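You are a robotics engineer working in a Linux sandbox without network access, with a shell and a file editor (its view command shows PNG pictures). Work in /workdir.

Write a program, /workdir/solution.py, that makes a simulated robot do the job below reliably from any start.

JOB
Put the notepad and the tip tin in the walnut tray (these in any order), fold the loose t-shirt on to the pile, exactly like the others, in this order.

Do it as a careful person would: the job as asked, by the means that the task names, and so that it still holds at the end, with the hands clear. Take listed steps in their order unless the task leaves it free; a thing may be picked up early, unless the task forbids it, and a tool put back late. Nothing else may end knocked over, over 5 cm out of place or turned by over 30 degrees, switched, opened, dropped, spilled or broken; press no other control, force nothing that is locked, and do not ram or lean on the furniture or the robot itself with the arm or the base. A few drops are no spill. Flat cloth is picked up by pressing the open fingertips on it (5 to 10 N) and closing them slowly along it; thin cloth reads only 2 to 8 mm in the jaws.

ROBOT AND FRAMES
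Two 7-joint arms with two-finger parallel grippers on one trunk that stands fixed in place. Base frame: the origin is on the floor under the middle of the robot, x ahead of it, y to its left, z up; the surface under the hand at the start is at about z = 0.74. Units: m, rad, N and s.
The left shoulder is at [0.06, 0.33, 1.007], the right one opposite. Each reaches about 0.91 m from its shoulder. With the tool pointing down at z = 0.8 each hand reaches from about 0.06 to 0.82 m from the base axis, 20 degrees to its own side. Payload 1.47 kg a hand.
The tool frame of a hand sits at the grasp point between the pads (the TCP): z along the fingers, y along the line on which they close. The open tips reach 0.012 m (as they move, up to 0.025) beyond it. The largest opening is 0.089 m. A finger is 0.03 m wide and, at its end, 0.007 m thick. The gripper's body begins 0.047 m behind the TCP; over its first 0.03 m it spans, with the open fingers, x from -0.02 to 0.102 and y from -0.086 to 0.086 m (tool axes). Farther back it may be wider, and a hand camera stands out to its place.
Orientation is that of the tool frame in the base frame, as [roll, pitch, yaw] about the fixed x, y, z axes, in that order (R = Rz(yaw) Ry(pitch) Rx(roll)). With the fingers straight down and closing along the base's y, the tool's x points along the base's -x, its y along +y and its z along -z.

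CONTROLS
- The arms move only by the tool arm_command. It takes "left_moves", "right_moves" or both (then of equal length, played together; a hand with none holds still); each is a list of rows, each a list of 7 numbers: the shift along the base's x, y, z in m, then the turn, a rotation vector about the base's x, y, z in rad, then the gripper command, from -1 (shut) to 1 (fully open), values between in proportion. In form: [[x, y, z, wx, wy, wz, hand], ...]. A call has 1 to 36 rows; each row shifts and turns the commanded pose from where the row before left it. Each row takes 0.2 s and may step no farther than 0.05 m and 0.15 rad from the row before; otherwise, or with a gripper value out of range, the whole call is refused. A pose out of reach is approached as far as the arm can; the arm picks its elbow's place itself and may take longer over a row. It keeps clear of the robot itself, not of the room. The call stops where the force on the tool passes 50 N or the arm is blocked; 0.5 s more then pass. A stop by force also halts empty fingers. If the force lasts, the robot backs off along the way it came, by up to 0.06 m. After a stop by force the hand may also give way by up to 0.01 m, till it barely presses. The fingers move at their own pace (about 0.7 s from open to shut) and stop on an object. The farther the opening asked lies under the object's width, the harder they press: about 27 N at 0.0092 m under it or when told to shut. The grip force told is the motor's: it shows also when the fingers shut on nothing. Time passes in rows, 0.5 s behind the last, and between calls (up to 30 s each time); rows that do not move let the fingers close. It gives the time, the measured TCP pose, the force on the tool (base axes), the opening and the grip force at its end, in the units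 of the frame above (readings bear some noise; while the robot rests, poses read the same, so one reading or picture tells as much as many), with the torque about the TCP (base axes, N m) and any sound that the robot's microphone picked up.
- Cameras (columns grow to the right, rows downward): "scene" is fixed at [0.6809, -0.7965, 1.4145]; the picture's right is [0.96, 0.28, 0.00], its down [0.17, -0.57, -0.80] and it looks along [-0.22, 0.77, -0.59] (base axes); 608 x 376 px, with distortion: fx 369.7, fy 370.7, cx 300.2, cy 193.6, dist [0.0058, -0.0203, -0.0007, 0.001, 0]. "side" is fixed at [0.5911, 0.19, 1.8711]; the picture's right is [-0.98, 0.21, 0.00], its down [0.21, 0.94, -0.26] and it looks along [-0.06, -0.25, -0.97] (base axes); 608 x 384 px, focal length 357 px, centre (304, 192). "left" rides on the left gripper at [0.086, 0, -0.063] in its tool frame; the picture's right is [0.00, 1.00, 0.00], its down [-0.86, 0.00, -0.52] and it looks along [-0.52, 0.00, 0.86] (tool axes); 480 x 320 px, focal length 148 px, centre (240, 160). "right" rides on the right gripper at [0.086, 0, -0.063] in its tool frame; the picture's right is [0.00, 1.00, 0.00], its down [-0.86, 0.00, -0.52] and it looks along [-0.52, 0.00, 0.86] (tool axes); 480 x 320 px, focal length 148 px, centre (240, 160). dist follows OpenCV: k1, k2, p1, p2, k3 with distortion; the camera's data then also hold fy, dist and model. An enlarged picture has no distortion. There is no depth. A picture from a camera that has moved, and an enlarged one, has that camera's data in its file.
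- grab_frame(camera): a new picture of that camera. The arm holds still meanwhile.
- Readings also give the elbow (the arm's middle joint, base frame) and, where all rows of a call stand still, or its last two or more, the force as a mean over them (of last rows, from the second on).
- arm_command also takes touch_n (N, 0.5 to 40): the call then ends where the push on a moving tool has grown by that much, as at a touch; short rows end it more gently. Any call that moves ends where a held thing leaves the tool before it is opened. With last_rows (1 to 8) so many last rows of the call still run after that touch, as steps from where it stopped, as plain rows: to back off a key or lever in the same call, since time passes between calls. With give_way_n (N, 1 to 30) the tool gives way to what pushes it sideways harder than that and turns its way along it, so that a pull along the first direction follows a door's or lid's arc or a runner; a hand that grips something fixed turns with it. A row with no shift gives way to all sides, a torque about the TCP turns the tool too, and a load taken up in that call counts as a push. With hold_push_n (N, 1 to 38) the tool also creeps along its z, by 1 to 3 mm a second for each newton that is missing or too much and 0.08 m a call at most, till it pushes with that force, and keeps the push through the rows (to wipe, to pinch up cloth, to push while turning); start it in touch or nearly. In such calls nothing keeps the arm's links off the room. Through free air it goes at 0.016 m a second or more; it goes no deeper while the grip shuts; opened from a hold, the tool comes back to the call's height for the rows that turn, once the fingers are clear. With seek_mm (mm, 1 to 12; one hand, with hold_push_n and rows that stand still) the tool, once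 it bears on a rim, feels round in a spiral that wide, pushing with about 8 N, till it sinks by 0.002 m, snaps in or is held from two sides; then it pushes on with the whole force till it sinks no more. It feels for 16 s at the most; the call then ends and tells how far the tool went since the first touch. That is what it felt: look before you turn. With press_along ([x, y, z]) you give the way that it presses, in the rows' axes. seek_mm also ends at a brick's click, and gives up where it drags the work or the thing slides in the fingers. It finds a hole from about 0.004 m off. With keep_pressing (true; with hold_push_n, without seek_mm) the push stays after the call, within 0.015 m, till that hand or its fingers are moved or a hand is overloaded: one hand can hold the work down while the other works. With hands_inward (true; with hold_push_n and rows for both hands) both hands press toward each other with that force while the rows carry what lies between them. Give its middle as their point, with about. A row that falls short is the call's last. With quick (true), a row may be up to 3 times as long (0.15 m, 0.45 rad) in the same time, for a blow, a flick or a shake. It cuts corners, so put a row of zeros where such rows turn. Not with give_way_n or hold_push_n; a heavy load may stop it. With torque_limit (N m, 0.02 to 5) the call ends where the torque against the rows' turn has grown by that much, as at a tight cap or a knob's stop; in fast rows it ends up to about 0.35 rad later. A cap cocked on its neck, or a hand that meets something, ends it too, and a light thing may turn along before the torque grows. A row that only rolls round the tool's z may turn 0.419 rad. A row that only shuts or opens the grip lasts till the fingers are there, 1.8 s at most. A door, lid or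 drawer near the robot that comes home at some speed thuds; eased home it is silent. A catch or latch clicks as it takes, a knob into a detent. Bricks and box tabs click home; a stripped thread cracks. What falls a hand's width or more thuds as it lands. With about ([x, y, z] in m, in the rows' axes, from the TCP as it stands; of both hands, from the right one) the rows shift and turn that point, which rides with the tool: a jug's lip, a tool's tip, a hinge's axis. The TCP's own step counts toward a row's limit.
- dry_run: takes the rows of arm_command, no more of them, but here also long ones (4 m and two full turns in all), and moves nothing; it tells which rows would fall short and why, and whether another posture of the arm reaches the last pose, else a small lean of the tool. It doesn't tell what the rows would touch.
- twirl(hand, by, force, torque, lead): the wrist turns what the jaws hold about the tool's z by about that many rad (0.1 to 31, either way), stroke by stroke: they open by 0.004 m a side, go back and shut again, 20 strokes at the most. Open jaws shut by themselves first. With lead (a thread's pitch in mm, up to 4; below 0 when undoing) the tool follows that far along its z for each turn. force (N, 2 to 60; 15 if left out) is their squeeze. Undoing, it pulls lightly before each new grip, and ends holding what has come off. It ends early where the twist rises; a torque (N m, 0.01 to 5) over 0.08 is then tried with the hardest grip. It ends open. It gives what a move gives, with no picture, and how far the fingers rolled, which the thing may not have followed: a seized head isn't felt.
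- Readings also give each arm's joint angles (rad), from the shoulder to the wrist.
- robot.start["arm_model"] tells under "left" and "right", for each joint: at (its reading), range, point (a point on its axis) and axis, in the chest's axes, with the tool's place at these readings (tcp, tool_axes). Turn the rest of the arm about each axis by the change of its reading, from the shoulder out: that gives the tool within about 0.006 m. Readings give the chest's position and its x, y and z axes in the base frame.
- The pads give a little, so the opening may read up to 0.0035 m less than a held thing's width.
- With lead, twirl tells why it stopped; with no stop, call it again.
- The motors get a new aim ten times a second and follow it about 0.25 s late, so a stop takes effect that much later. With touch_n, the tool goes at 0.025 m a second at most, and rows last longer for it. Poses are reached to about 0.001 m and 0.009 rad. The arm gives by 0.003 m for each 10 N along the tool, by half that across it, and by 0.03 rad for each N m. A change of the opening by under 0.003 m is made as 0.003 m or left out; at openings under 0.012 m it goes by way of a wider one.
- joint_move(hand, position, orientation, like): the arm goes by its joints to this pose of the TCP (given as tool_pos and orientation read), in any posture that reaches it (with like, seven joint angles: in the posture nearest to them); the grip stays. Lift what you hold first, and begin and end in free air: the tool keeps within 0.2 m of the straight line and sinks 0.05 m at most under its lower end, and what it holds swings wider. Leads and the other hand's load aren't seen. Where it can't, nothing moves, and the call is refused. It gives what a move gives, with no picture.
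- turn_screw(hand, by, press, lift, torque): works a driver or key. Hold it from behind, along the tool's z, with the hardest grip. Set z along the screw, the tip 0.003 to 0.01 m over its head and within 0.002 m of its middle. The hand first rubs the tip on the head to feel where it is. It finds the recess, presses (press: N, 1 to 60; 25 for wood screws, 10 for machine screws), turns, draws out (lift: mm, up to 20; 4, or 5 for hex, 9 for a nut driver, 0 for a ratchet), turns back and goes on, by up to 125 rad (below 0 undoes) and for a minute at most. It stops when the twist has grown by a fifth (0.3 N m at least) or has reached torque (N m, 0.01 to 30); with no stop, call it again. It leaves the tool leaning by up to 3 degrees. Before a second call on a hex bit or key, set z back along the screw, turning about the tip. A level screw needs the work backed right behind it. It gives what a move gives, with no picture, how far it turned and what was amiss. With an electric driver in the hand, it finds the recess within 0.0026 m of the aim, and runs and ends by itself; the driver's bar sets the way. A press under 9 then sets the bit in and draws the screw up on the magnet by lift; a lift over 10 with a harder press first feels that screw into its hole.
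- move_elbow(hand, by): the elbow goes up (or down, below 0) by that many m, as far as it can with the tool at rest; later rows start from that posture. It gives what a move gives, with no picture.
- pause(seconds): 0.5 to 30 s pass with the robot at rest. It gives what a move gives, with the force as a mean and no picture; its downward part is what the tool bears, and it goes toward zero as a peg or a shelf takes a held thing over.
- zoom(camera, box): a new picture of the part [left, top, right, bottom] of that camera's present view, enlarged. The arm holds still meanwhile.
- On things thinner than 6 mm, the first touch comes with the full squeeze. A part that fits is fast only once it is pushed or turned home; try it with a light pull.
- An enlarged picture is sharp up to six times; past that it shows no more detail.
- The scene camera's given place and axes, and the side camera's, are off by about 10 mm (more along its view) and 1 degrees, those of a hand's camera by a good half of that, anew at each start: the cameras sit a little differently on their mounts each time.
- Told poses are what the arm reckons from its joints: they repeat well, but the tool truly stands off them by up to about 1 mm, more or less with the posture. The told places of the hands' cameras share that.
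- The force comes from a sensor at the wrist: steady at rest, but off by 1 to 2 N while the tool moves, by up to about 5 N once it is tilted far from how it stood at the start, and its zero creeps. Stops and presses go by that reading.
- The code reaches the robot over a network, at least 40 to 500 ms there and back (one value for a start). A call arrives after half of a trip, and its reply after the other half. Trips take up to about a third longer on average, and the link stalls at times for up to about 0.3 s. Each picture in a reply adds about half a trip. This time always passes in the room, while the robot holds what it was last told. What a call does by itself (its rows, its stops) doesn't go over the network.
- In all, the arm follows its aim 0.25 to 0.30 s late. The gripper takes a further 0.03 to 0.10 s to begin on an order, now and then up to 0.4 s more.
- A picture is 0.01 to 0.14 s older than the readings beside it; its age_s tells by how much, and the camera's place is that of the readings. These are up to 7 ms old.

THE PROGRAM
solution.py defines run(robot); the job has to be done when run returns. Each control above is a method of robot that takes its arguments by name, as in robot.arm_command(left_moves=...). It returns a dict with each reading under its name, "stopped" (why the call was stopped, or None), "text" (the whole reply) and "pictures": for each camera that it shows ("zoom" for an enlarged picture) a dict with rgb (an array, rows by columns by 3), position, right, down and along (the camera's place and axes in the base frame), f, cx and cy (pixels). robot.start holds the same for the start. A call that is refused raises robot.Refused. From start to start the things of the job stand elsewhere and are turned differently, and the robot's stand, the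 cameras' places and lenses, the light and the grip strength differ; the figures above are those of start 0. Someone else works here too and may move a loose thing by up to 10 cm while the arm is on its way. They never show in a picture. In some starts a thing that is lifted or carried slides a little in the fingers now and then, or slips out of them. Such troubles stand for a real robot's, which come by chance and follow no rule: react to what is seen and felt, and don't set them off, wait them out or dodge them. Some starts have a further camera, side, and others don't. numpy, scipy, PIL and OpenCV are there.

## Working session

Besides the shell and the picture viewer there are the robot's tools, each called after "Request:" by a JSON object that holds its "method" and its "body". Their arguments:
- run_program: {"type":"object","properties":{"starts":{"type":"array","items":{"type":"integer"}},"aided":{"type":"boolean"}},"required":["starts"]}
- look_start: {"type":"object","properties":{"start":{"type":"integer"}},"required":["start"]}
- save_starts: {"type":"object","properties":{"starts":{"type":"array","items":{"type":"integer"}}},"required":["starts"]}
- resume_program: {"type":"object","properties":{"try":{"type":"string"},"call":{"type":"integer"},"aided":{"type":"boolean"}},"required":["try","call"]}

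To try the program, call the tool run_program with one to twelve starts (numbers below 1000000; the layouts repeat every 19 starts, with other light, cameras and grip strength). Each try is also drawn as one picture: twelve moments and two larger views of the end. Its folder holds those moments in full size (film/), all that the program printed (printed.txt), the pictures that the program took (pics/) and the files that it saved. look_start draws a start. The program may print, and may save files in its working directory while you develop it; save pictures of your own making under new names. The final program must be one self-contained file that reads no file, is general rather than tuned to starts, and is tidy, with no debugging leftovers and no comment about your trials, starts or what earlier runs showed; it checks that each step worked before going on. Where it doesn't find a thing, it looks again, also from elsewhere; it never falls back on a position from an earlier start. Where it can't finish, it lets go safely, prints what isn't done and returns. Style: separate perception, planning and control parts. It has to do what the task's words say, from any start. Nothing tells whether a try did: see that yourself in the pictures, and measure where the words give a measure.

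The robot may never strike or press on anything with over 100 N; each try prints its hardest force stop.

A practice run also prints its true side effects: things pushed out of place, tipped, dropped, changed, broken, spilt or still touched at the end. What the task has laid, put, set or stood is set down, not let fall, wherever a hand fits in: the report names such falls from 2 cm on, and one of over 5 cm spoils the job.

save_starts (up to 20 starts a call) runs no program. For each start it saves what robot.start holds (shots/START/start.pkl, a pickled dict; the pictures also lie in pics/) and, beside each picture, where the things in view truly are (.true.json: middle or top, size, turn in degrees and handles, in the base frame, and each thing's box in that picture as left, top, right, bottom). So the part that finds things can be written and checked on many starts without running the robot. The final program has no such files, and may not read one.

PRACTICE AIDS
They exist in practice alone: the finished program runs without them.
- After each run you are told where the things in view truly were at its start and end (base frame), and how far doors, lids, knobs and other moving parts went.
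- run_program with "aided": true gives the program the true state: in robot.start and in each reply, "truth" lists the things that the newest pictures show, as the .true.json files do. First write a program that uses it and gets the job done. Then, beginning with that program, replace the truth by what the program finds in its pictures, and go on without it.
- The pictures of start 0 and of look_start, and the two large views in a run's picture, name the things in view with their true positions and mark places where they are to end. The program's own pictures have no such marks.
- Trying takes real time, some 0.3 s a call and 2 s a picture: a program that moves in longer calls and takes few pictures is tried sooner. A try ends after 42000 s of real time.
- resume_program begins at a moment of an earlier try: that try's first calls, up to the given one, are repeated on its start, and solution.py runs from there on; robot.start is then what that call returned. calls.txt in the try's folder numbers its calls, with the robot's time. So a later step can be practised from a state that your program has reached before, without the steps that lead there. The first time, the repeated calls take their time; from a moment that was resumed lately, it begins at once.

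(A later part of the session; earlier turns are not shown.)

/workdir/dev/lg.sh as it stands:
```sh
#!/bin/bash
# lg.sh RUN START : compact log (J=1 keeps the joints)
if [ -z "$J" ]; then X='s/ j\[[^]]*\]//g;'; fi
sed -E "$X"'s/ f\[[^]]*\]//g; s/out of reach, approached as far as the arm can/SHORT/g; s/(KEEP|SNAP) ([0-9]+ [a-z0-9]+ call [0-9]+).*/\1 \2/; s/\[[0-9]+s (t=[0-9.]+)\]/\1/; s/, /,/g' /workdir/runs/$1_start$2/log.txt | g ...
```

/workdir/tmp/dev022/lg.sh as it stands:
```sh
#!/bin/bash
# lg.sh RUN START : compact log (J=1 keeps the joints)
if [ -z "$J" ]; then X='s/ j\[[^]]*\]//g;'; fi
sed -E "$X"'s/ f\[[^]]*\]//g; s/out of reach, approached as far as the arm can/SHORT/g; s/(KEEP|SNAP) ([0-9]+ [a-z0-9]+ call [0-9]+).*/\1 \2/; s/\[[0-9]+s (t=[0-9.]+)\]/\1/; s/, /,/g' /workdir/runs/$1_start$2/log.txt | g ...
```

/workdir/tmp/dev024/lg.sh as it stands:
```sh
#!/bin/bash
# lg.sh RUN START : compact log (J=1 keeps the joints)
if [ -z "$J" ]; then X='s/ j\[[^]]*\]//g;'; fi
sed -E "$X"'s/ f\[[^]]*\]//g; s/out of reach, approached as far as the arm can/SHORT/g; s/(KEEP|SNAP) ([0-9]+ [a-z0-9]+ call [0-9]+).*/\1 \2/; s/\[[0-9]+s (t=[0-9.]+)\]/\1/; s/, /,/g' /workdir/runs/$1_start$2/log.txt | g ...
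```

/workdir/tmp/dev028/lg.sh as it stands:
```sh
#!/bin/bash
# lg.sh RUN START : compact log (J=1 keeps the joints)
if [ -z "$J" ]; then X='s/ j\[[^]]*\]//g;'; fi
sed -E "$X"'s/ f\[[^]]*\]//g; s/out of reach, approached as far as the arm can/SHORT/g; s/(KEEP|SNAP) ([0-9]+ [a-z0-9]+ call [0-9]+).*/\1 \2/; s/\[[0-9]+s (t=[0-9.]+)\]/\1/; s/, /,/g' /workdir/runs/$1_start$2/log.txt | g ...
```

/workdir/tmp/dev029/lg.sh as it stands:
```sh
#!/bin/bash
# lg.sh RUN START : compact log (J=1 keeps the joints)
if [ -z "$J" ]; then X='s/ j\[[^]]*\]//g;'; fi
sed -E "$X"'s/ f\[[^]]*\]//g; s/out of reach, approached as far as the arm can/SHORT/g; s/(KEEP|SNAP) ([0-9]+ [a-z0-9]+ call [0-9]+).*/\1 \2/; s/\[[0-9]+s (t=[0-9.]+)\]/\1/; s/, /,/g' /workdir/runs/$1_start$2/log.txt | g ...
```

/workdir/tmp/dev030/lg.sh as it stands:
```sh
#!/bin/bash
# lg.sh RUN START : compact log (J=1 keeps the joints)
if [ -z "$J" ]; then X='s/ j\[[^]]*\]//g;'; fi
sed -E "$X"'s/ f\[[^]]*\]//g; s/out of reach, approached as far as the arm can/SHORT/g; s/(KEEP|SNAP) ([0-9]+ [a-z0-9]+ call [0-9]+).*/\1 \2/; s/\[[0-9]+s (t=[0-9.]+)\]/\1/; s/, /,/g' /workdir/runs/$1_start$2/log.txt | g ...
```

```bash
cd /workdir; J=1 dev/lg.sh 030 98 | sed -n '1,75p' | sed -E 's/^([0-9]+ t=[0-9.]+[^|]*)\|[^|]*\|/\1/' | cut -c1-170 | grep -v "^    "; for d in runs/029_start* runs/030_start* runs/028_start*; do echo $d $(sed -n '1,/KEEP 1 before/p' $d/log.txt | grep -c "out of reach"); done | awk '$2>0'
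```

```text
1 t=3.6   [0.36,-0.33,1.301] w0.0888 j[0.0,-0.7,-0.0,1.8,-0.0,1.5,0.0]
2 t=7.3   [0.36,-0.33,1.299] w0.0888 j[0.0,-0.7,-0.0,1.9,-0.0,1.5,0.0]
3 t=9.2   [0.431,-0.202,1.179] w0.0888 j[0.0,-0.4,0.3,1.9,0.0,1.4,0.3]
5 t=10.6   [0.667,-0.241,1.181] w0.0888 j[0.0,0.4,0.2,1.0,-0.1,1.5,0.2]
7 t=12.5   [0.71,-0.241,1.169] w0.0888 j[0.0,0.5,0.2,0.9,-0.2,1.4,0.2]
9 t=14.3   [0.383,-0.309,1.209] w0.0888 j[-0.1,-0.9,0.1,2.3,0.1,1.2,-0.1]
11 t=16.0   [0.525,-0.297,1.13] w0.0888 j[0.2,-0.3,-0.1,2.1,-0.0,1.0,-0.9]
13 t=18.8   [0.525,-0.298,1.13] w0.0888 j[-0.1,-0.3,0.2,2.1,0.1,1.0,0.8]
15 t=20.4   [0.494,-0.3,0.965] w0.0888 j[0.1,-0.4,-0.0,2.9,-0.1,-0.1,0.1]
17 t=23.3   [0.36,-0.33,1.3] w0.0888 j[0.0,-0.7,-0.0,1.9,-0.0,1.5,0.0]
19 t=25.1   [0.36,-0.331,1.3] w0.0888 j[0.0,-0.7,-0.0,1.8,-0.0,1.5,0.0]
21 t=26.7   [0.36,-0.33,1.3] w0.0888 j[0.0,-0.7,-0.0,1.9,-0.0,1.5,0.0]
23 t=28.6   [0.36,-0.33,1.3] w0.0888 j[0.0,-0.7,-0.0,1.8,-0.0,1.5,0.0]
25 t=31.2   [0.36,-0.33,1.3] w0.0888 j[0.0,-0.7,-0.0,1.8,-0.0,1.5,0.0]
27 t=34.8   [0.36,-0.33,1.3] w0.0888 j[0.0,-0.7,-0.0,1.8,-0.0,1.5,0.0]
29 t=37.4   [0.548,-0.256,1.178] w0.0888 j[0.0,-0.1,0.1,1.6,-0.0,1.4,0.2]
32 t=39.3   [0.714,-0.243,1.171] w0.0888 j[0.1,0.5,0.1,0.9,-0.1,1.4,0.2]
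34 t=40.4   [0.673,-0.244,1.176] w0.0888 j[0.1,0.4,0.1,1.0,-0.1,1.5,0.2]
36 t=43.8   [0.596,-0.285,0.922] w0.0780 j[-0.1,0.1,-0.0,2.3,-1.5,-0.1,1.4]
38 t=45.3   [0.667,-0.286,0.846] w0.0780 j[-0.2,0.5,0.2,2.0,-2.1,0.0,2.0]
39 t=49.6 touch  [0.665,-0.287,0.799] w0.0780 j[-0.3,0.6,0.3,1.9,-2.3,0.1,2.2]
40 t=52.2   [0.666,-0.286,0.808] w0.0492 j[-0.3,0.5,0.3,1.9,-2.3,0.1,2.2]
41 t=53.3   [0.666,-0.286,0.82] w0.0492 j[-0.3,0.5,0.3,1.9,-2.2,0.1,2.1]
43 t=54.9 stopped in row 4 (right hand): the held thing left the tool; the commanded pose is now the measured one  [0.796,-0.313,0.819] w0.0428 j[-0.2,0.8,0.2,1.6,-1.2,0.
44 t=57.1   [0.796,-0.313,0.92] w0.0548 j[-0.4,0.7,0.5,1.6,-1.0,0.2,0.7]
45 t=59.8   [0.36,-0.33,1.299] w0.0544 j[0.0,-0.7,-0.0,1.9,-0.0,1.5,0.0]
46 t=61.4   [0.713,-0.243,1.176] w0.0888 j[0.1,0.5,0.1,0.9,-0.1,1.4,0.2]
48 t=62.8   [0.674,-0.244,1.175] w0.0884 j[0.1,0.4,0.1,1.0,-0.1,1.5,0.2]
50 t=64.8   [0.639,-0.298,0.922] w0.0776 j[0.1,0.2,-0.1,2.3,-0.4,-0.0,0.5]
52 t=66.3   [0.705,-0.297,0.846] w0.0776 j[0.1,0.5,-0.2,2.1,-0.4,-0.1,0.5]
53 t=70.7 touch  [0.705,-0.297,0.799] w0.0776 j[0.2,0.6,-0.3,2.1,-0.4,-0.3,0.5]
54 t=72.5   [0.704,-0.299,0.808] w0.0496 j[0.2,0.6,-0.2,2.1,-0.4,-0.2,0.5]
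55 t=73.4   [0.705,-0.298,0.821] w0.0496 j[0.2,0.6,-0.2,2.1,-0.4,-0.2,0.5]
57 t=75.4   [0.908,-0.337,0.822] w0.0496 j[-0.1,1.2,0.2,0.8,-0.4,0.4,0.2]
58 t=80.1 touch  [0.908,-0.337,0.772] w0.0496 j[-0.1,1.4,0.2,0.8,-0.3,0.3,0.2]
59 t=82.1   [0.908,-0.337,0.862] w0.0624 j[-0.1,1.2,0.2,0.9,-0.3,0.4,0.1]
60 t=84.4   [0.715,-0.242,1.17] w0.0884 j[-0.0,0.5,0.3,0.9,-0.2,1.4,0.2]
62 t=86.3   [0.672,-0.243,1.178] w0.0884 j[-0.0,0.4,0.3,1.0,-0.2,1.5,0.2]
64 t=87.5   [0.713,-0.242,1.174] w0.0884 j[-0.0,0.5,0.3,0.9,-0.2,1.4,0.2]
66 t=88.8   [0.673,-0.244,1.177] w0.0884 j[-0.0,0.4,0.3,1.0,-0.2,1.5,0.2]
68 t=92.6   [0.485,-0.24,0.899] w0.0836 j[1.2,-0.3,-0.8,2.8,0.7,-0.3,-0.8]
70 t=95.1   [0.546,-0.22,0.824] w0.0836 j[2.4,-0.5,-2.1,2.6,0.5,-0.6,-0.7]
71 t=97.9 touch  [0.546,-0.22,0.8] w0.0836 j[2.5,-0.6,-2.2,2.6,0.5,-0.7,-0.8]
72 t=100.2   [0.548,-0.219,0.81] w0.0552 j[2.5,-0.6,-2.1,2.6,0.5,-0.6,-0.8]
73 t=101.1   [0.548,-0.219,0.82] w0.0552 j[2.4,-0.5,-2.1,2.6,0.5,-0.6,-0.8]
75 t=104.5  right hand SHORT: row 7 (row 7: joint 1 at its end (1 is at the shoulder); short by 0.046 m and 0.035 rad)  [0.817,-0.241,0.819] w0.0552 j[3.0,-1.4,-1.8,0.6,1
76 t=106.4 touch  [0.818,-0.241,0.81] w0.0552 j[3.0,-1.5,-1.8,0.6,1.4,-0.9,-2.6]
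77 t=107.2  right hand SHORT: row 1 (row 1: joint 1 at its end (1 is at the shoulder); short by 0.044 m and 0.0 rad)  [0.819,-0.242,0.81] w0.0552 j[3.1,-1.5,-1.8,0.5,1.5,
79 t=108.8  right hand SHORT: row 1 (row 1: joint 1 at its end (1 is at the shoulder); short by 0.045 m and 0.035 rad)  [0.819,-0.242,0.81] w0.0552 j[3.1,-1.5,-1.8,0.6,1.
80 t=109.9 touch  [0.82,-0.242,0.809] w0.0552 j[3.1,-1.5,-1.8,0.5,1.5,-0.9,-2.6]
81 t=110.9  right hand SHORT: row 1 (row 1: joint 1 at its end (1 is at the shoulder); short by 0.044 m and 0.0 rad)  [0.82,-0.243,0.809] w0.0552 j[3.1,-1.5,-1.8,0.6,1.4,
83 t=112.2  right hand SHORT: row 1 (row 1: joint 1 at its end (1 is at the shoulder); short by 0.044 m and 0.035 rad)  [0.821,-0.241,0.809] w0.0552 j[3.1,-1.5,-1.8,0.5,1
84 t=113.3 touch  [0.821,-0.242,0.809] w0.0552 j[3.1,-1.5,-1.8,0.5,1.5,-0.9,-2.6]
85 t=114.7  right hand SHORT: row 1 (row 1: joint 1 at its end (1 is at the shoulder); short by 0.044 m and 0.0 rad)  [0.821,-0.242,0.809] w0.0552 j[3.1,-1.5,-1.8,0.6,1.4
86 t=115.8 touch  [0.822,-0.243,0.808] w0.0552 j[3.1,-1.5,-1.8,0.6,1.4,-0.9,-2.6]
87 t=117.7  right hand SHORT: row 5 (row 5: joint 1 at its end (1 is at the shoulder); short by 0.023 m and 0.0 rad)  [0.819,-0.242,0.853] w0.0672 j[3.1,-1.4,-1.7,0.5,1.5
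88 t=123.8   [0.36,-0.33,1.3] w0.0672 j[0.0,-0.7,-0.0,1.8,-0.0,1.5,0.0]
89 t=125.4   [0.712,-0.244,1.176] w0.0888 j[0.1,0.5,0.1,0.9,-0.1,1.4,0.2]
91 t=126.7   [0.674,-0.243,1.175] w0.0888 j[0.1,0.4,0.1,1.0,-0.1,1.5,0.2]
93 t=128.4   [0.778,-0.255,0.864] w0.0828 j[0.1,0.7,-0.0,1.8,-0.2,-0.1,0.2]
95 t=130.1   [0.837,-0.254,0.777] w0.0828 j[0.1,1.0,0.0,1.4,-0.2,-0.0,0.2]
runs/029_start76 1
runs/029_start81 1
runs/029_start86 1
runs/029_start89 1
runs/029_start92 1
runs/030_start104 1
runs/030_start106 1
runs/030_start107 1
runs/030_start110 1
runs/030_start98 7
runs/028_start57 1
runs/028_start62 1
runs/028_start67 1
runs/028_start70 1
runs/028_start73 1
```

```bash
cd /workdir; grep -h "out of reach" runs/02[2-9]_start*/log.txt runs/030_start*/log.txt | grep -v "t=None" | sed -E 's/\|.*//' | sed -E 's/^[0-9]+ \[[^]]*\] *//; s/short by ([0-9.]+) m and ([0-9.]+) rad/\1 \2/; s/out of reach, approached as far as the arm can//' | sed -E 's/row [0-9]+:/:/' | awk '{$1=$1};1' | sort | uniq -c | sort -rn | head -60; grep -n -A3 "^7[5-7]\b" runs/030_start98/calls.txt | cut -c1-400 | head -20
```

```text
     14 right hand : row 1 (: the arm would meet the other arm; 0.041 0.0)
      9 right hand : row 1 (: the arm would meet the other arm; 0.039 0.0)
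      8 right hand : row 1 (: the arm is stretched; 0.009 0.122)
      8 right hand : row 1 (: the arm is stretched; 0.009 0.105)
      4 right hand : row 3 (: joint 4 at its end (1 is at the shoulder); 0.032 0.192)
      4 right hand : row 1 (: joint 1 at its end (1 is at the shoulder); 0.044 0.0)
      3 right hand : row 3 (: joint 4 at its end (1 is at the shoulder); 0.008 0.052)
      3 right hand : row 3 (: joint 2, 4 at its end (1 is at the shoulder); 0.01 0.052)
      3 right hand : row 1 (: the arm would meet the other arm; 0.04 0.0)
      3 right hand : row 1 (: the arm is stretched; 0.007 0.087)
      3 right hand : row 1 (: joint 1 at its end (1 is at the shoulder); 0.026 0.0)
      2 right hand : row 6 (: the arm is stretched; 0.02 0.0)
      2 right hand : row 3 (: joint 2, 4 at its end (1 is at the shoulder); 0.033 0.192)
      2 right hand : row 3 (: joint 2, 4 at its end (1 is at the shoulder); 0.013 0.07)
      2 right hand : row 3 (: joint 2, 4 at its end (1 is at the shoulder); 0.011 0.052)
      2 right hand : row 3 (: joint 2, 4 at its end (1 is at the shoulder); 0.009 0.052)
      2 right hand : row 1 (: the arm would meet the other arm; 0.042 0.0)
      2 right hand : row 1 (: the arm is stretched; 0.011 0.122)
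      2 right hand : row 1 (: the arm is stretched; 0.011 0.0)
      2 right hand : row 1 (: the arm is stretched; 0.01 0.14)
      2 right hand : row 1 (: the arm is stretched; 0.007 0.105)
      2 left hand : row 1 (: the arm is stretched; 0.026 0.052) right hand out of reach, approached as far as the arm can: row 1 (row 1: the arm is stretched; short by 0.009 m and 0.017 rad)
      2 left hand : row 1 (: the arm is stretched; 0.024 0.052) right hand out of reach, approached as far as the arm can: row 1 (row 1: the arm is stretched; short by 0.008 m and 0.017 rad)
      2 left hand : row 1 (: the arm is stretched; 0.022 0.0)
      2 MISHAP the cloth is out of reach
      1 stopped in row 3 (left hand): the arm was blocked (arm near the other arm); the commanded pose is now the measured one left hand : row 2 (: the arm would meet the other arm; 0.025 0.035) right hand out of reach, approached as far as the arm can: row 2 (row 2: the arm is stretched; short by 0.02 m and 0.035 rad)
      1 right hand : row 9 (: the arm is stretched; 0.004 0.052)
      1 right hand : row 7 (: joint 4 at its end (1 is at the shoulder); 0.009 0.0)
      1 right hand : row 7 (: joint 3 at its end (1 is at the shoulder); 0.028 0.0)
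      1 right hand : row 7 (: joint 1 at its end (1 is at the shoulder); 0.046 0.035)
      1 right hand : row 6 (: the arm is stretched; 0.034 0.0)
      1 right hand : row 6 (: the arm is stretched; 0.023 0.0)
      1 right hand : row 5 (: the arm would meet the other arm; 0.02 0.035)
      1 right hand : row 5 (: the arm would meet the other arm; 0.015 0.0)
      1 right hand : row 5 (: the arm would meet the other arm; 0.003 0.0)
      1 right hand : row 5 (: the arm is stretched; 0.009 0.0)
      1 right hand : row 5 (: the arm is stretched; 0.006 0.0)
      1 right hand : row 5 (: the arm is stretched; 0.0 0.0)
      1 right hand : row 5 (: joint 2, 4 at its end (1 is at the shoulder); 0.004 0.0)
      1 right hand : row 5 (: joint 1 at its end (1 is at the shoulder); 0.023 0.0)
      1 right hand : row 5 (: joint 1 at its end (1 is at the shoulder); 0.021 0.0)
      1 right hand : row 4 (: the arm would meet the other arm; 0.027 0.0)
      1 right hand : row 4 (: the arm is stretched; 0.046 0.0)
      1 right hand : row 4 (: joint 1 at its end (1 is at the shoulder); 0.012 0.0)
      1 right hand : row 4 (: joint 1 at its end (1 is at the shoulder); 0.004 0.0)
      1 right hand : row 3 (: the arm would meet the robot's body; 0.031 0.175)
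      1 right hand : row 3 (: the arm would meet the robot's body; 0.021 0.122)
      1 right hand : row 3 (: the arm would meet the other arm; 0.011 0.017)
      1 right hand : row 3 (: the arm is stretched; 0.0 0.0)
      1 right hand : row 3 (: joint 4 at its end (1 is at the shoulder); 0.033 0.192)
      1 right hand : row 3 (: joint 4 at its end (1 is at the shoulder); 0.031 0.175)
      1 right hand : row 3 (: joint 2, 4 at its end (1 is at the shoulder); 0.035 0.192)
      1 right hand : row 3 (: joint 1 at its end (1 is at the shoulder); 0.01 0.0)
      1 right hand : row 12 (: joint 1 at its end (1 is at the shoulder); 0.046 0.017)
      1 right hand : row 1 (: the arm would meet the other arm; 0.038 0.0)
      1 right hand : row 1 (: the arm would meet the other arm; 0.024 0.0)
      1 right hand : row 1 (: the arm is stretched; 0.04 0.0)
      1 right hand : row 1 (: the arm is stretched; 0.039 0.0)
      1 right hand : row 1 (: the arm is stretched; 0.038 0.0)
      1 right hand : row 1 (: the arm is stretched; 0.016 0.0)
75:75 104.5 s arm_command
76:76 106.4 s arm_command
77:77 107.2 s arm_command
78-78 107.4 s grab_frame
79-79 108.8 s arm_command
80-80 109.9 s arm_command
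```

```bash
cd /workdir; cat > tmp/j1.py <<'E'
import re,sys,glob
for run in sys.argv[1:]:
  for d in sorted(glob.glob(f'/workdir/runs/{run}_start*')):
    stage='items'; worst={}
    for l in open(d+'/log.txt'):
        if l.startswith('    '):
            w=l.split()[0]
            if w in('tip','TRY','diagonal','shoulder','side','tuck','cross','gap','FAULTS','MISHAP') and 'tin' not in l: stage=w
            continue
        js=re.findall(r' j(\[[^]]*\])',l)
        for h,j in zip('LR',js):
            j=eval(j)
            for k in (0,2,4,6):
                if abs(j[k])>(1.6 if k==0 else 2.9): worst[f'{stage}:{h}{k+1}']=max(worst.get(f'{stage}:{h}{k+1}',0),abs(j[k]))
    print(d[14:],worst)
E
python3 tmp/j1.py 028 029 030
```

```text
028_start57 {'diagonal:L1': 2.3, 'MISHAP:L1': 2.3}
028_start58 {}
028_start59 {}
028_start60 {'items:R7': 3.0}
028_start62 {}
028_start64 {}
028_start65 {'items:L1': 1.9, 'items:R1': 2.8}
028_start67 {'MISHAP:R1': 1.9}
028_start70 {}
028_start71 {'items:R1': 2.5}
028_start73 {}
028_start74 {}
029_start76 {}
029_start77 {'gap:L7': 3.1, 'gap:R1': 1.9}
029_start78 {'gap:L7': 3.1, 'gap:R1': 2.0}
029_start79 {'gap:L7': 3.1, 'gap:R1': 1.8}
029_start81 {}
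029_start83 {}
029_start84 {'items:R1': 2.9, 'items:R3': 3.1, 'gap:R7': 3.1}
029_start86 {}
029_start89 {}
029_start90 {'items:R1': 2.5}
029_start92 {}
029_start93 {}
030_start101 {'gap:L7': 3.1, 'gap:R1': 1.8}
030_start104 {}
030_start106 {}
030_start107 {}
030_start109 {'items:R1': 2.5}
030_start110 {}
030_start112 {}
030_start113 {}
030_start128 {'items:R1': 2.5}
030_start97 {'gap:L7': 3.1, 'gap:R1': 2.0}
030_start98 {'items:R1': 3.1, 'gap:L7': 3.1, 'gap:R1': 1.8}
030_start99 {'gap:L7': 3.0, 'gap:R1': 1.7}
```

```bash
cd /workdir; for s in 97 98 101 106; do echo $s; J=1 dev/lg.sh 030 $s | awk '/^    cross/{p=1} /FAULTS/{exit} p' | grep -v "dry ok" | cut -c1-260 | head -17; done; cat tmp/hg.py
```

```text
97
    cross {'left': Stance(xy=([0.629,0.26 ]),yaw=0.0508,lean=-0.3),'right': Stance(xy=([0.479,0.255]),yaw=0.0508,lean=0.25)}
146 t=231.9  | [0.629,0.26,0.82] w0.0757 j[0.0,0.8,0.1,1.3,-0.0,1.3,0.2] | [0.48,0.256,0.82] w0.0745 j[1.0,1.0,0.1,1.1,-0.3,1.0,1.1]
147 t=235.3  | [0.628,0.26,0.768] w0.0757 j[0.0,0.8,0.1,1.4,-0.0,1.2,0.2] | [0.479,0.255,0.767] w0.0745 j[1.0,1.0,0.1,1.1,-0.3,0.9,1.1]
148 t=243.6  | [0.63,0.26,0.772] w0.0066 j[0.0,0.8,0.1,1.4,-0.0,1.2,0.2] | [0.481,0.257,0.771] w0.0082 j[1.0,1.0,0.1,1.1,-0.3,0.9,1.1]
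149 t=244.5  | [0.628,0.26,0.786] w0.0066 j[0.0,0.8,0.1,1.4,-0.0,1.3,0.2] | [0.479,0.255,0.783] w0.0074 j[1.0,1.0,0.1,1.1,-0.3,0.9,1.1]
151 t=247.5  | [0.571,0.175,1.184] w0.0066 j[-0.1,0.3,0.2,1.1,0.5,1.8,0.7] | [0.439,0.097,1.184] w0.0074 j[1.0,0.2,0.1,1.2,-0.5,1.6,0.5]
152 t=248.8 touch | [0.579,0.18,1.183] w0.0066 j[-0.1,0.4,0.2,1.0,0.5,1.8,0.7] | [0.43,0.093,1.184] w0.0074 j[1.0,0.2,0.1,1.3,-0.5,1.6,0.5]
    dry left hand would fall short: row 7,12 (row 7: joint 7 at its end (1 is at the shoulder); short by 0.012 m and 0.052 rad; another posture of the arm reaches the last pose)
    gap 0.1603 hanging 0.3275 out [ 0.198 -0.006  0.362] [ 0.938 -0.309  0.158] [0.968 0.206 0.144]
155 t=251.0  | [0.605,-0.007,1.186] w0.0066 j[0.4,0.4,0.1,1.0,0.3,1.5,1.8] | [0.567,-0.168,1.186] w0.0070 j[0.6,-0.1,-0.4,1.6,0.2,1.3,-1.2]
156 t=255.1  | [0.768,-0.218,1.145] w0.0062 j[0.8,1.5,-1.8,0.3,0.3,0.2,3.1] | [0.766,-0.378,1.142] w0.0070 j[2.0,-1.3,-1.6,2.0,-0.1,-0.7,-2.7]
157 t=257.7  | [0.769,-0.218,1.141] w0.0062 j[0.8,1.5,-1.8,0.3,0.3,0.2,3.1] | [0.767,-0.378,1.142] w0.0070 j[2.0,-1.3,-1.6,2.0,-0.1,-0.7,-2.7]
    HANG 10 call 158 {'name': 'staff t-shirt','centre': [0.81,-0.295,1.011],'corners': [[0.865,-0.431,0.878],[0.871,-0.163,0.871],[0.793,-0.156,0.889],[0.769,-0.422,1.136]],'top_z': 1.158,'own_corners': [[0.793,-0.221,0.854],[0.818,-0.374,0.835],[0.801,-0.326,
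159 t=261.4  | [0.418,-0.209,0.826] w0.0062 j[1.3,0.6,-0.4,1.7,0.6,0.7,2.1] | [0.41,-0.368,0.825] w0.0066 j[0.8,-0.2,-1.0,2.6,0.1,0.7,-1.9]
160 t=263.7  | [0.418,-0.194,0.924] w0.0406 j[1.3,0.5,-0.5,1.7,0.5,0.9,2.2] | [0.41,-0.38,0.924] w0.0402 j[0.6,-0.5,-0.9,2.5,-0.1,1.0,-1.7]
161 t=265.1  | [0.418,-0.194,0.974] w0.0889 j[1.3,0.4,-0.5,1.6,0.5,1.0,2.2] | [0.41,-0.38,0.973] w0.0889 j[0.6,-0.5,-0.8,2.4,-0.1,1.2,-1.6]
162 t=268.1  | [0.56,0.231,1.258] w0.0889 j[0.3,0.1,-0.0,1.2,-0.0,1.7,0.2] | [0.41,-0.38,0.973] w0.0889 j[0.6,-0.5,-0.8,2.4,-0.1,1.2,-1.6]
98
    cross {'left': Stance(xy=([0.632,0.283]),yaw=0.0664,lean=-0.3),'right': Stance(xy=([0.482,0.276]),yaw=0.0664,lean=0.25)}
205 t=331.5  | [0.633,0.284,0.823] w0.0748 j[-0.1,0.8,0.2,1.3,-0.1,1.3,0.2] | [0.481,0.279,0.824] w0.0748 j[1.0,1.1,0.0,0.9,-0.2,1.1,1.1]
206 t=334.8 touch | [0.63,0.283,0.766] w0.0748 j[-0.1,0.8,0.2,1.4,-0.1,1.2,0.2] | [0.484,0.274,0.765] w0.0752 j[1.0,1.1,0.0,0.9,-0.3,1.0,1.1]
207 t=343.1  | [0.632,0.283,0.77] w0.0064 j[-0.1,0.8,0.2,1.4,-0.1,1.2,0.2] | [0.484,0.274,0.772] w0.0108 j[1.0,1.1,0.0,0.9,-0.3,1.0,1.1]
208 t=344.7  | [0.63,0.283,0.784] w0.0056 j[-0.1,0.8,0.2,1.4,-0.1,1.3,0.2] | [0.484,0.275,0.784] w0.0104 j[1.0,1.1,0.0,0.9,-0.2,1.0,1.1]
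210 t=347.9  | [0.571,0.178,1.184] w0.0052 j[-0.1,0.3,0.2,1.1,0.5,1.8,0.7] | [0.439,0.098,1.183] w0.0104 j[1.0,0.3,0.0,1.2,-0.5,1.6,0.4]
211 t=349.2 touch | [0.575,0.18,1.183] w0.0052 j[-0.1,0.3,0.2,1.1,0.5,1.8,0.7] | [0.436,0.095,1.183] w0.0104 j[1.0,0.2,0.0,1.2,-0.5,1.5,0.5]
    dry left hand would fall short: row 7 (row 7: joint 7 at its end (1 is at the shoulder); short by 0.006 m and 0.035 rad; another posture of the arm reaches the last pose)
    gap 0.1511 hanging 0.3275 out [0.197 0.021 0.362] [ 0.972 -0.177  0.158] [0.93  0.337 0.144]
214 t=351.9  | [0.613,0.024,1.185] w0.0052 j[0.3,0.4,0.2,1.1,0.2,1.4,1.9] | [0.599,-0.13,1.185] w0.0100 j[0.5,0.1,-0.3,1.4,0.3,1.3,-1.3]
215 t=358.2  | [0.802,-0.161,1.142] w0.0036 j[0.9,1.5,-1.7,0.6,0.2,0.1,3.1] | [0.818,-0.311,1.143] w0.0092 j[-0.7,0.9,0.9,1.6,-0.7,-0.7,-1.6]
216 t=360.8  | [0.802,-0.16,1.142] w0.0036 j[0.9,1.5,-1.8,0.6,0.2,0.1,3.1] | [0.818,-0.312,1.142] w0.0092 j[-0.7,0.9,0.9,1.6,-0.7,-0.7,-1.6]
    HANG 10 call 217 {'name': 'staff t-shirt','centre': [0.859,-0.252,1.02],'corners': [[0.96,-0.299,0.909],[0.828,-0.108,1.112],[0.805,-0.133,1.14],[0.832,-0.357,1.148]],'top_z': 1.162,'own_corners': [[0.831,-0.219,0.869],[0.837,-0.312,0.835],[0.841,-0.219,0.
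218 t=364.6  | [0.449,-0.2,0.826] w0.0036 j[1.3,0.7,-0.4,1.6,0.7,0.7,2.2] | [0.466,-0.35,0.827] w0.0088 j[-1.6,0.7,1.5,2.4,-0.6,0.8,-1.4]
219 t=367.9  | [0.447,-0.185,0.923] w0.0396 j[1.3,0.5,-0.5,1.6,0.5,0.9,2.3] | [0.466,-0.362,0.922] w0.0396 j[-1.8,0.7,1.8,2.3,-0.5,1.1,-1.4]
220 t=369.4  | [0.447,-0.185,0.973] w0.0888 j[1.3,0.5,-0.5,1.6,0.5,1.0,2.3] | [0.466,-0.362,0.973] w0.0888 j[-1.8,0.7,1.9,2.2,-0.4,1.3,-1.4]
221 t=372.7  | [0.597,0.282,1.255] w0.0888 j[0.2,0.2,-0.1,1.1,-0.0,1.6,0.1] | [0.467,-0.362,0.973] w0.0888 j[-1.8,0.7,1.9,2.2,-0.4,1.3,-1.4]
101
    cross {'left': Stance(xy=([0.572,0.263]),yaw=0.0421,lean=-0.3),'right': Stance(xy=([0.422,0.26 ]),yaw=0.0421,lean=0.25)}
144 t=268.1  | [0.573,0.263,0.821] w0.0747 j[-0.2,0.6,0.4,1.7,-0.2,1.2,0.3] | [0.422,0.261,0.821] w0.0747 j[1.0,0.8,0.2,1.3,-0.4,0.9,1.3]
145 t=271.9  | [0.571,0.263,0.767] w0.0747 j[-0.2,0.7,0.4,1.7,-0.2,1.1,0.3] | [0.421,0.259,0.766] w0.0747 j[1.0,0.9,0.2,1.3,-0.5,0.8,1.3]
146 t=280.3  | [0.572,0.262,0.772] w0.0085 j[-0.2,0.7,0.4,1.7,-0.2,1.1,0.3] | [0.423,0.26,0.771] w0.0072 j[1.0,0.9,0.2,1.3,-0.5,0.8,1.3]
147 t=281.4  | [0.57,0.263,0.787] w0.0085 j[-0.2,0.6,0.4,1.7,-0.2,1.1,0.3] | [0.422,0.258,0.784] w0.0068 j[1.0,0.9,0.2,1.3,-0.4,0.9,1.3]
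149 t=285.4  | [0.572,0.177,1.182] w0.0081 j[-0.3,0.4,0.4,1.1,0.4,1.8,0.7] | [0.438,0.1,1.184] w0.0068 j[0.9,0.3,0.2,1.2,-0.6,1.6,0.5]
150 t=286.8 touch | [0.577,0.179,1.182] w0.0081 j[-0.3,0.4,0.4,1.1,0.4,1.8,0.7] | [0.434,0.098,1.183] w0.0068 j[0.9,0.3,0.2,1.2,-0.6,1.6,0.5]
    gap 0.1516 hanging 0.3275 out [0.211 0.012 0.372] [ 0.939 -0.264 -0.219] [ 0.915  0.327 -0.238]
152 t=290.1  | [0.575,-0.003,1.186] w0.0075 j[0.2,0.4,0.4,1.0,0.2,1.5,2.0] | [0.552,-0.159,1.186] w0.0064 j[0.4,0.0,-0.2,1.5,0.3,1.4,-1.3]
153 t=294.6  | [0.727,-0.2,1.152] w0.0072 j[1.0,0.9,-0.5,0.9,-0.9,0.3,3.1] | [0.739,-0.353,1.152] w0.0064 j[1.8,-0.7,-1.7,2.0,-0.0,-0.2,-2.1]
154 t=297.4  | [0.728,-0.2,1.152] w0.0072 j[1.0,0.9,-0.5,0.9,-0.9,0.3,3.1] | [0.739,-0.353,1.152] w0.0064 j[1.8,-0.7,-1.7,2.0,-0.0,-0.2,-2.1]
    HANG 10 call 155 {'name': 'staff t-shirt','centre': [0.773,-0.274,1.007],'corners': [[0.835,-0.159,0.861],[0.74,-0.142,1.14],[0.741,-0.397,1.13],[0.841,-0.394,0.869]],'top_z': 1.16,'own_corners': [[0.751,-0.22,0.84],[0.785,-0.322,0.842],[0.748,-0.261,0.941
156 t=301.4  | [0.361,-0.223,0.825] w0.0075 j[0.8,0.6,0.3,1.8,0.0,0.5,2.7] | [0.369,-0.375,0.826] w0.0064 j[0.8,-0.4,-1.1,2.7,-0.2,0.7,-1.8]
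157 t=304.4  | [0.36,-0.208,0.923] w0.0393 j[0.8,0.4,0.3,1.8,0.0,0.7,2.7] | [0.37,-0.387,0.923] w0.0404 j[0.6,-0.6,-0.9,2.6,-0.3,1.1,-1.7]
158 t=306.0  | [0.36,-0.209,0.973] w0.0888 j[0.7,0.3,0.3,1.7,0.0,0.9,2.7] | [0.37,-0.387,0.974] w0.0888 j[0.6,-0.7,-0.8,2.5,-0.2,1.3,-1.6]
159 t=310.6  | [0.508,0.238,1.258] w0.0888 j[-0.3,-0.1,0.4,1.4,0.0,1.6,0.2] | [0.37,-0.387,0.974] w0.0888 j[0.6,-0.7,-0.8,2.5,-0.2,1.3,-1.6]
160 t=313.4  | [0.508,0.238,1.258] w0.0888 j[-0.3,-0.1,0.4,1.4,0.0,1.6,0.2] | [0.48,-0.36,1.15] w0.0888 j[0.5,-0.3,-0.4,1.8,-0.1,1.5,0.0]
106
    cross {'left': Stance(xy=([0.558,0.281]),yaw=0.0650,lean=-0.3),'right': Stance(xy=([0.408,0.275]),yaw=0.0650,lean=0.25)}
144 t=261.1  | [0.558,0.281,0.82] w0.0744 j[-0.3,0.6,0.5,1.8,-0.2,1.2,0.3] | [0.406,0.277,0.823] w0.0748 j[0.9,0.9,0.3,1.2,-0.5,1.0,1.3]
145 t=264.0  | [0.558,0.282,0.768] w0.0744 j[-0.3,0.6,0.4,1.8,-0.2,1.1,0.3] | [0.41,0.272,0.765] w0.0748 j[0.9,1.0,0.2,1.2,-0.5,0.9,1.3]
146 t=268.4  | [0.561,0.281,0.772] w0.0080 j[-0.3,0.6,0.4,1.8,-0.2,1.1,0.3] | [0.411,0.275,0.772] w0.0072 j[0.9,1.0,0.2,1.2,-0.5,0.9,1.3]
147 t=270.1  | [0.557,0.282,0.788] w0.0068 j[-0.3,0.6,0.4,1.8,-0.2,1.1,0.3] | [0.409,0.272,0.785] w0.0068 j[0.9,0.9,0.2,1.3,-0.5,0.9,1.3]
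149 t=274.1  | [0.571,0.178,1.183] w0.0068 j[-0.3,0.3,0.5,1.1,0.4,1.8,0.7] | [0.439,0.099,1.181] w0.0068 j[0.8,0.3,0.3,1.2,-0.6,1.6,0.5]
150 t=275.4 touch | [0.577,0.18,1.183] w0.0068 j[-0.3,0.4,0.5,1.1,0.4,1.8,0.8] | [0.433,0.096,1.182] w0.0068 j[0.8,0.2,0.3,1.2,-0.6,1.6,0.5]
    gap 0.1543 hanging 0.3275 out [0.216 0.021 0.383] [ 0.721 -0.292 -0.629] [ 0.658  0.379 -0.651]
152 t=278.8  | [0.546,0.017,1.186] w0.0064 j[0.1,0.3,0.5,1.1,0.2,1.6,2.0] | [0.53,-0.143,1.186] w0.0068 j[0.4,0.0,-0.2,1.4,0.3,1.6,-1.3]
153 t=281.9  | [0.675,-0.177,1.162] w0.0064 j[0.7,0.7,0.2,1.0,-0.6,0.7,2.6] | [0.692,-0.334,1.163] w0.0064 j[0.2,0.1,-0.3,1.7,0.8,0.8,-2.3]
154 t=284.6  | [0.675,-0.176,1.163] w0.0064 j[0.7,0.7,0.2,1.0,-0.6,0.7,2.6] | [0.692,-0.334,1.163] w0.0064 j[0.2,0.1,-0.3,1.7,0.8,0.8,-2.3]
    HANG 10 call 155 {'name': 'staff t-shirt','centre': [0.713,-0.258,1.004],'corners': [[0.784,-0.384,0.859],[0.774,-0.147,0.89],[0.675,-0.125,1.117],[0.696,-0.388,1.139]],'top_z': 1.17,'own_corners': [[0.678,-0.201,0.88],[0.718,-0.333,0.839],[0.701,-0.269,0.
156 t=288.2  | [0.304,-0.214,0.826] w0.0064 j[0.8,0.5,0.4,2.0,-0.1,0.4,2.9] | [0.318,-0.367,0.825] w0.0064 j[0.0,-0.4,-0.3,2.9,0.1,0.8,-2.1]
157 t=291.1  | [0.302,-0.199,0.921] w0.0396 j[0.7,0.3,0.4,2.0,-0.0,0.6,2.8] | [0.319,-0.38,0.923] w0.0396 j[-0.0,-0.6,-0.3,2.7,0.1,1.1,-2.0]
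158 t=292.6  | [0.302,-0.2,0.972] w0.0884 j[0.7,0.2,0.4,1.9,0.0,0.8,2.8] | [0.319,-0.38,0.973] w0.0884 j[-0.0,-0.7,-0.3,2.6,0.1,1.3,-2.0]
159 t=296.6  | [0.482,0.26,1.258] w0.0884 j[-0.4,-0.2,0.5,1.5,0.1,1.6,0.1] | [0.319,-0.38,0.973] w0.0884 j[-0.0,-0.7,-0.3,2.6,0.1,1.3,-2.0]
160 t=299.7  | [0.482,0.26,1.258] w0.0884 j[-0.4,-0.2,0.5,1.5,0.1,1.6,0.1] | [0.481,-0.36,1.15] w0.0884 j[0.4,-0.3,-0.4,1.8,-0.1,1.5,0.0]
import sys,glob,pickle,re
exec(open('/workdir/dev/kv.py').read().split("if __name__")[0])
np.set_printoptions(precision=3,suppress=True,linewidth=200)
run=sys.argv[1]; ims=[]; labs=[]
for s in sys.argv[2:] or starts(run):
    for f in sorted(glob.glob(f'/workdir/runs/{run}_start{s}/h[0-9]*.pkl')):
        k=pickle.load(open(f,'rb')); P=Box(**k['pile']); t=next((t for t in k['truth'] if t['name']=='staff t-shirt'),None)
        L=lambda q:(np.array(q)-at(P.centre,0.78))@turn(P.yaw*UP)
        if t: print(s,'own',L(t['own_corners']).round(3).tolist(),'neck',L(t['neck']).round(3))
        p=k['pic']; q=at(P.point(0.2),0.98)-np.array(p['position']); u,v=(np.array([q@p['right'],q@p['down']])/(q@p['along'])*p['f']+(p['cx'],p['cy'])).astype(int)
        im=np.pad(np.array(p['rgb']),((150,150),(150,150),(0,0)))[v:v+300,u:u+300,::-1]
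        ims.append(im.copy()); labs.append(s if isinstance(s,str) else str(s))
sheet(ims,4,'/workdir/tmp/a.png',labels=labs,size=(480,480))
```

```bash
cd /workdir; cat tmp/sv2.py; python3 tmp/sv2.py 030
```

```text
import sys,glob,pickle,re
exec(open('/workdir/dev/kv.py').read().split("if __name__")[0])
from util import ortho
run=sys.argv[1]; ims=[]; labs=[]
for s in sys.argv[2:] or starts(run):
    for f in sorted(glob.glob(f'/workdir/runs/{run}_start{s}/s[0-9]*.pkl'))[:2]:
        k=pickle.load(open(f,'rb')); P=Box(**k['pile']); t=next((t for t in k['truth'] if t['name']=='staff t-shirt'),None)
        F=np.array([heading(P.yaw),heading(P.yaw+np.pi/2)]).T; L=lambda q:((np.array(q)[...,:2]-P.centre)@F)
        if t: print(s,k['tag'].ljust(12),L(t['corners']).round(3).tolist(),'top',t['top_z'],'neck',L(t['neck']).round(3))
        p=k['pics'].get('side') or k['pics']['scene']; p={a:(np.array(b) if a in('position','right','down','along') else b) for a,b in p.items() if a!='dist'}
        ims.append(ortho(p,0.79,(P.centre[0]-0.22,P.centre[0]+0.24),(P.centre[1]-0.23,P.centre[1]+0.23),0.0013,False)); labs.append(f"{s} {k['tag']}")
print(t); print([q for q in k['truth'] if 'folded' in q['name']][:3])
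sheet(ims,5,'/workdir/tmp/a.png',labels=labs)
97 after        [[0.143, 0.156], [-0.184, 0.122], [-0.17, -0.13], [0.138, -0.151]] top 0.821 neck [0.159 0.01 ]
98 after        [[0.131, -0.14], [0.148, 0.098], [-0.175, 0.118], [-0.172, -0.124]] top 0.837 neck [ 0.161 -0.048]
99 after        [[0.131, -0.143], [0.148, 0.141], [-0.179, 0.136], [-0.177, -0.127]] top 0.816 neck [0.151 0.001]
101 after        [[0.128, -0.156], [0.154, 0.141], [-0.17, 0.137], [-0.176, -0.131]] top 0.818 neck [ 0.155 -0.   ]
104 after        [[0.134, -0.154], [0.158, 0.127], [-0.176, 0.131], [-0.172, -0.132]] top 0.821 neck [0.162 0.001]
106 after        [[0.132, -0.165], [0.161, 0.119], [-0.175, 0.126], [-0.18, -0.124]] top 0.819 neck [ 0.167 -0.009]
107 after        [[0.137, -0.141], [0.156, 0.129], [-0.185, 0.138], [-0.18, -0.131]] top 0.819 neck [0.157 0.018]
109 after        [[0.159, -0.128], [0.149, 0.145], [-0.178, 0.128], [-0.171, -0.126]] top 0.821 neck [0.173 0.02 ]
109 after        [[0.142, -0.142], [0.153, 0.128], [-0.172, 0.133], [-0.169, -0.126]] top 0.819 neck [ 0.161 -0.011]
110 after        [[0.145, 0.147], [-0.172, 0.135], [-0.179, -0.126], [0.128, -0.15]] top 0.818 neck [0.157 0.002]
112 after        [[0.143, -0.134], [0.146, 0.151], [-0.181, 0.119], [-0.174, -0.134]] top 0.819 neck [0.156 0.01 ]
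113 after        [[0.148, 0.144], [-0.168, 0.131], [-0.164, -0.123], [0.146, -0.138]] top 0.822 neck [ 0.16  -0.003]
128 after        [[0.139, -0.144], [0.125, 0.164], [-0.181, 0.123], [-0.169, -0.127]] top 0.821 neck [ 0.167 -0.012]
{'name': 'staff t-shirt', 'centre': [0.5, 0.014, 0.793], 'corners': [[0.66, -0.13, 0.787], [0.64, 0.177, 0.787], [0.335, 0.13, 0.803], [0.352, -0.119, 0.802]], 'top_z': 0.821, 'own_corners': [[0.642, 0.097, 0.784], [0.657, -0.038, 0.782], [0.576, 0.052, 0.784], [0.61, -0.007, 0.795]], 'lies_open': 0.28, 'neck': [0.685, 0.002, 0.781]}
[{'name': 'folded red t-shirt', 'centre': [0.502, 0.013, 0.769], 'size': [0.286, 0.372, 0.02], 'yaw': -89.0, 'tilt': 0, 'foot_top_z': [0.76, 0.779]}, {'name': 'folded red t-shirt', 'centre': [0.516, 0.006, 0.749], 'size': [0.286, 0.372, 0.02], 'yaw': -91.0, 'tilt': 0, 'foot_top_z': [0.736, 0.762]}, {'name': 'folded red t-shirt', 'centre': [0.502, 0.013, 0.769], 'size': [0.286, 0.372, 0.02], 'yaw': -89.0, 'tilt': 0, 'foot_top_z': [0.76, 0.779]}]
```

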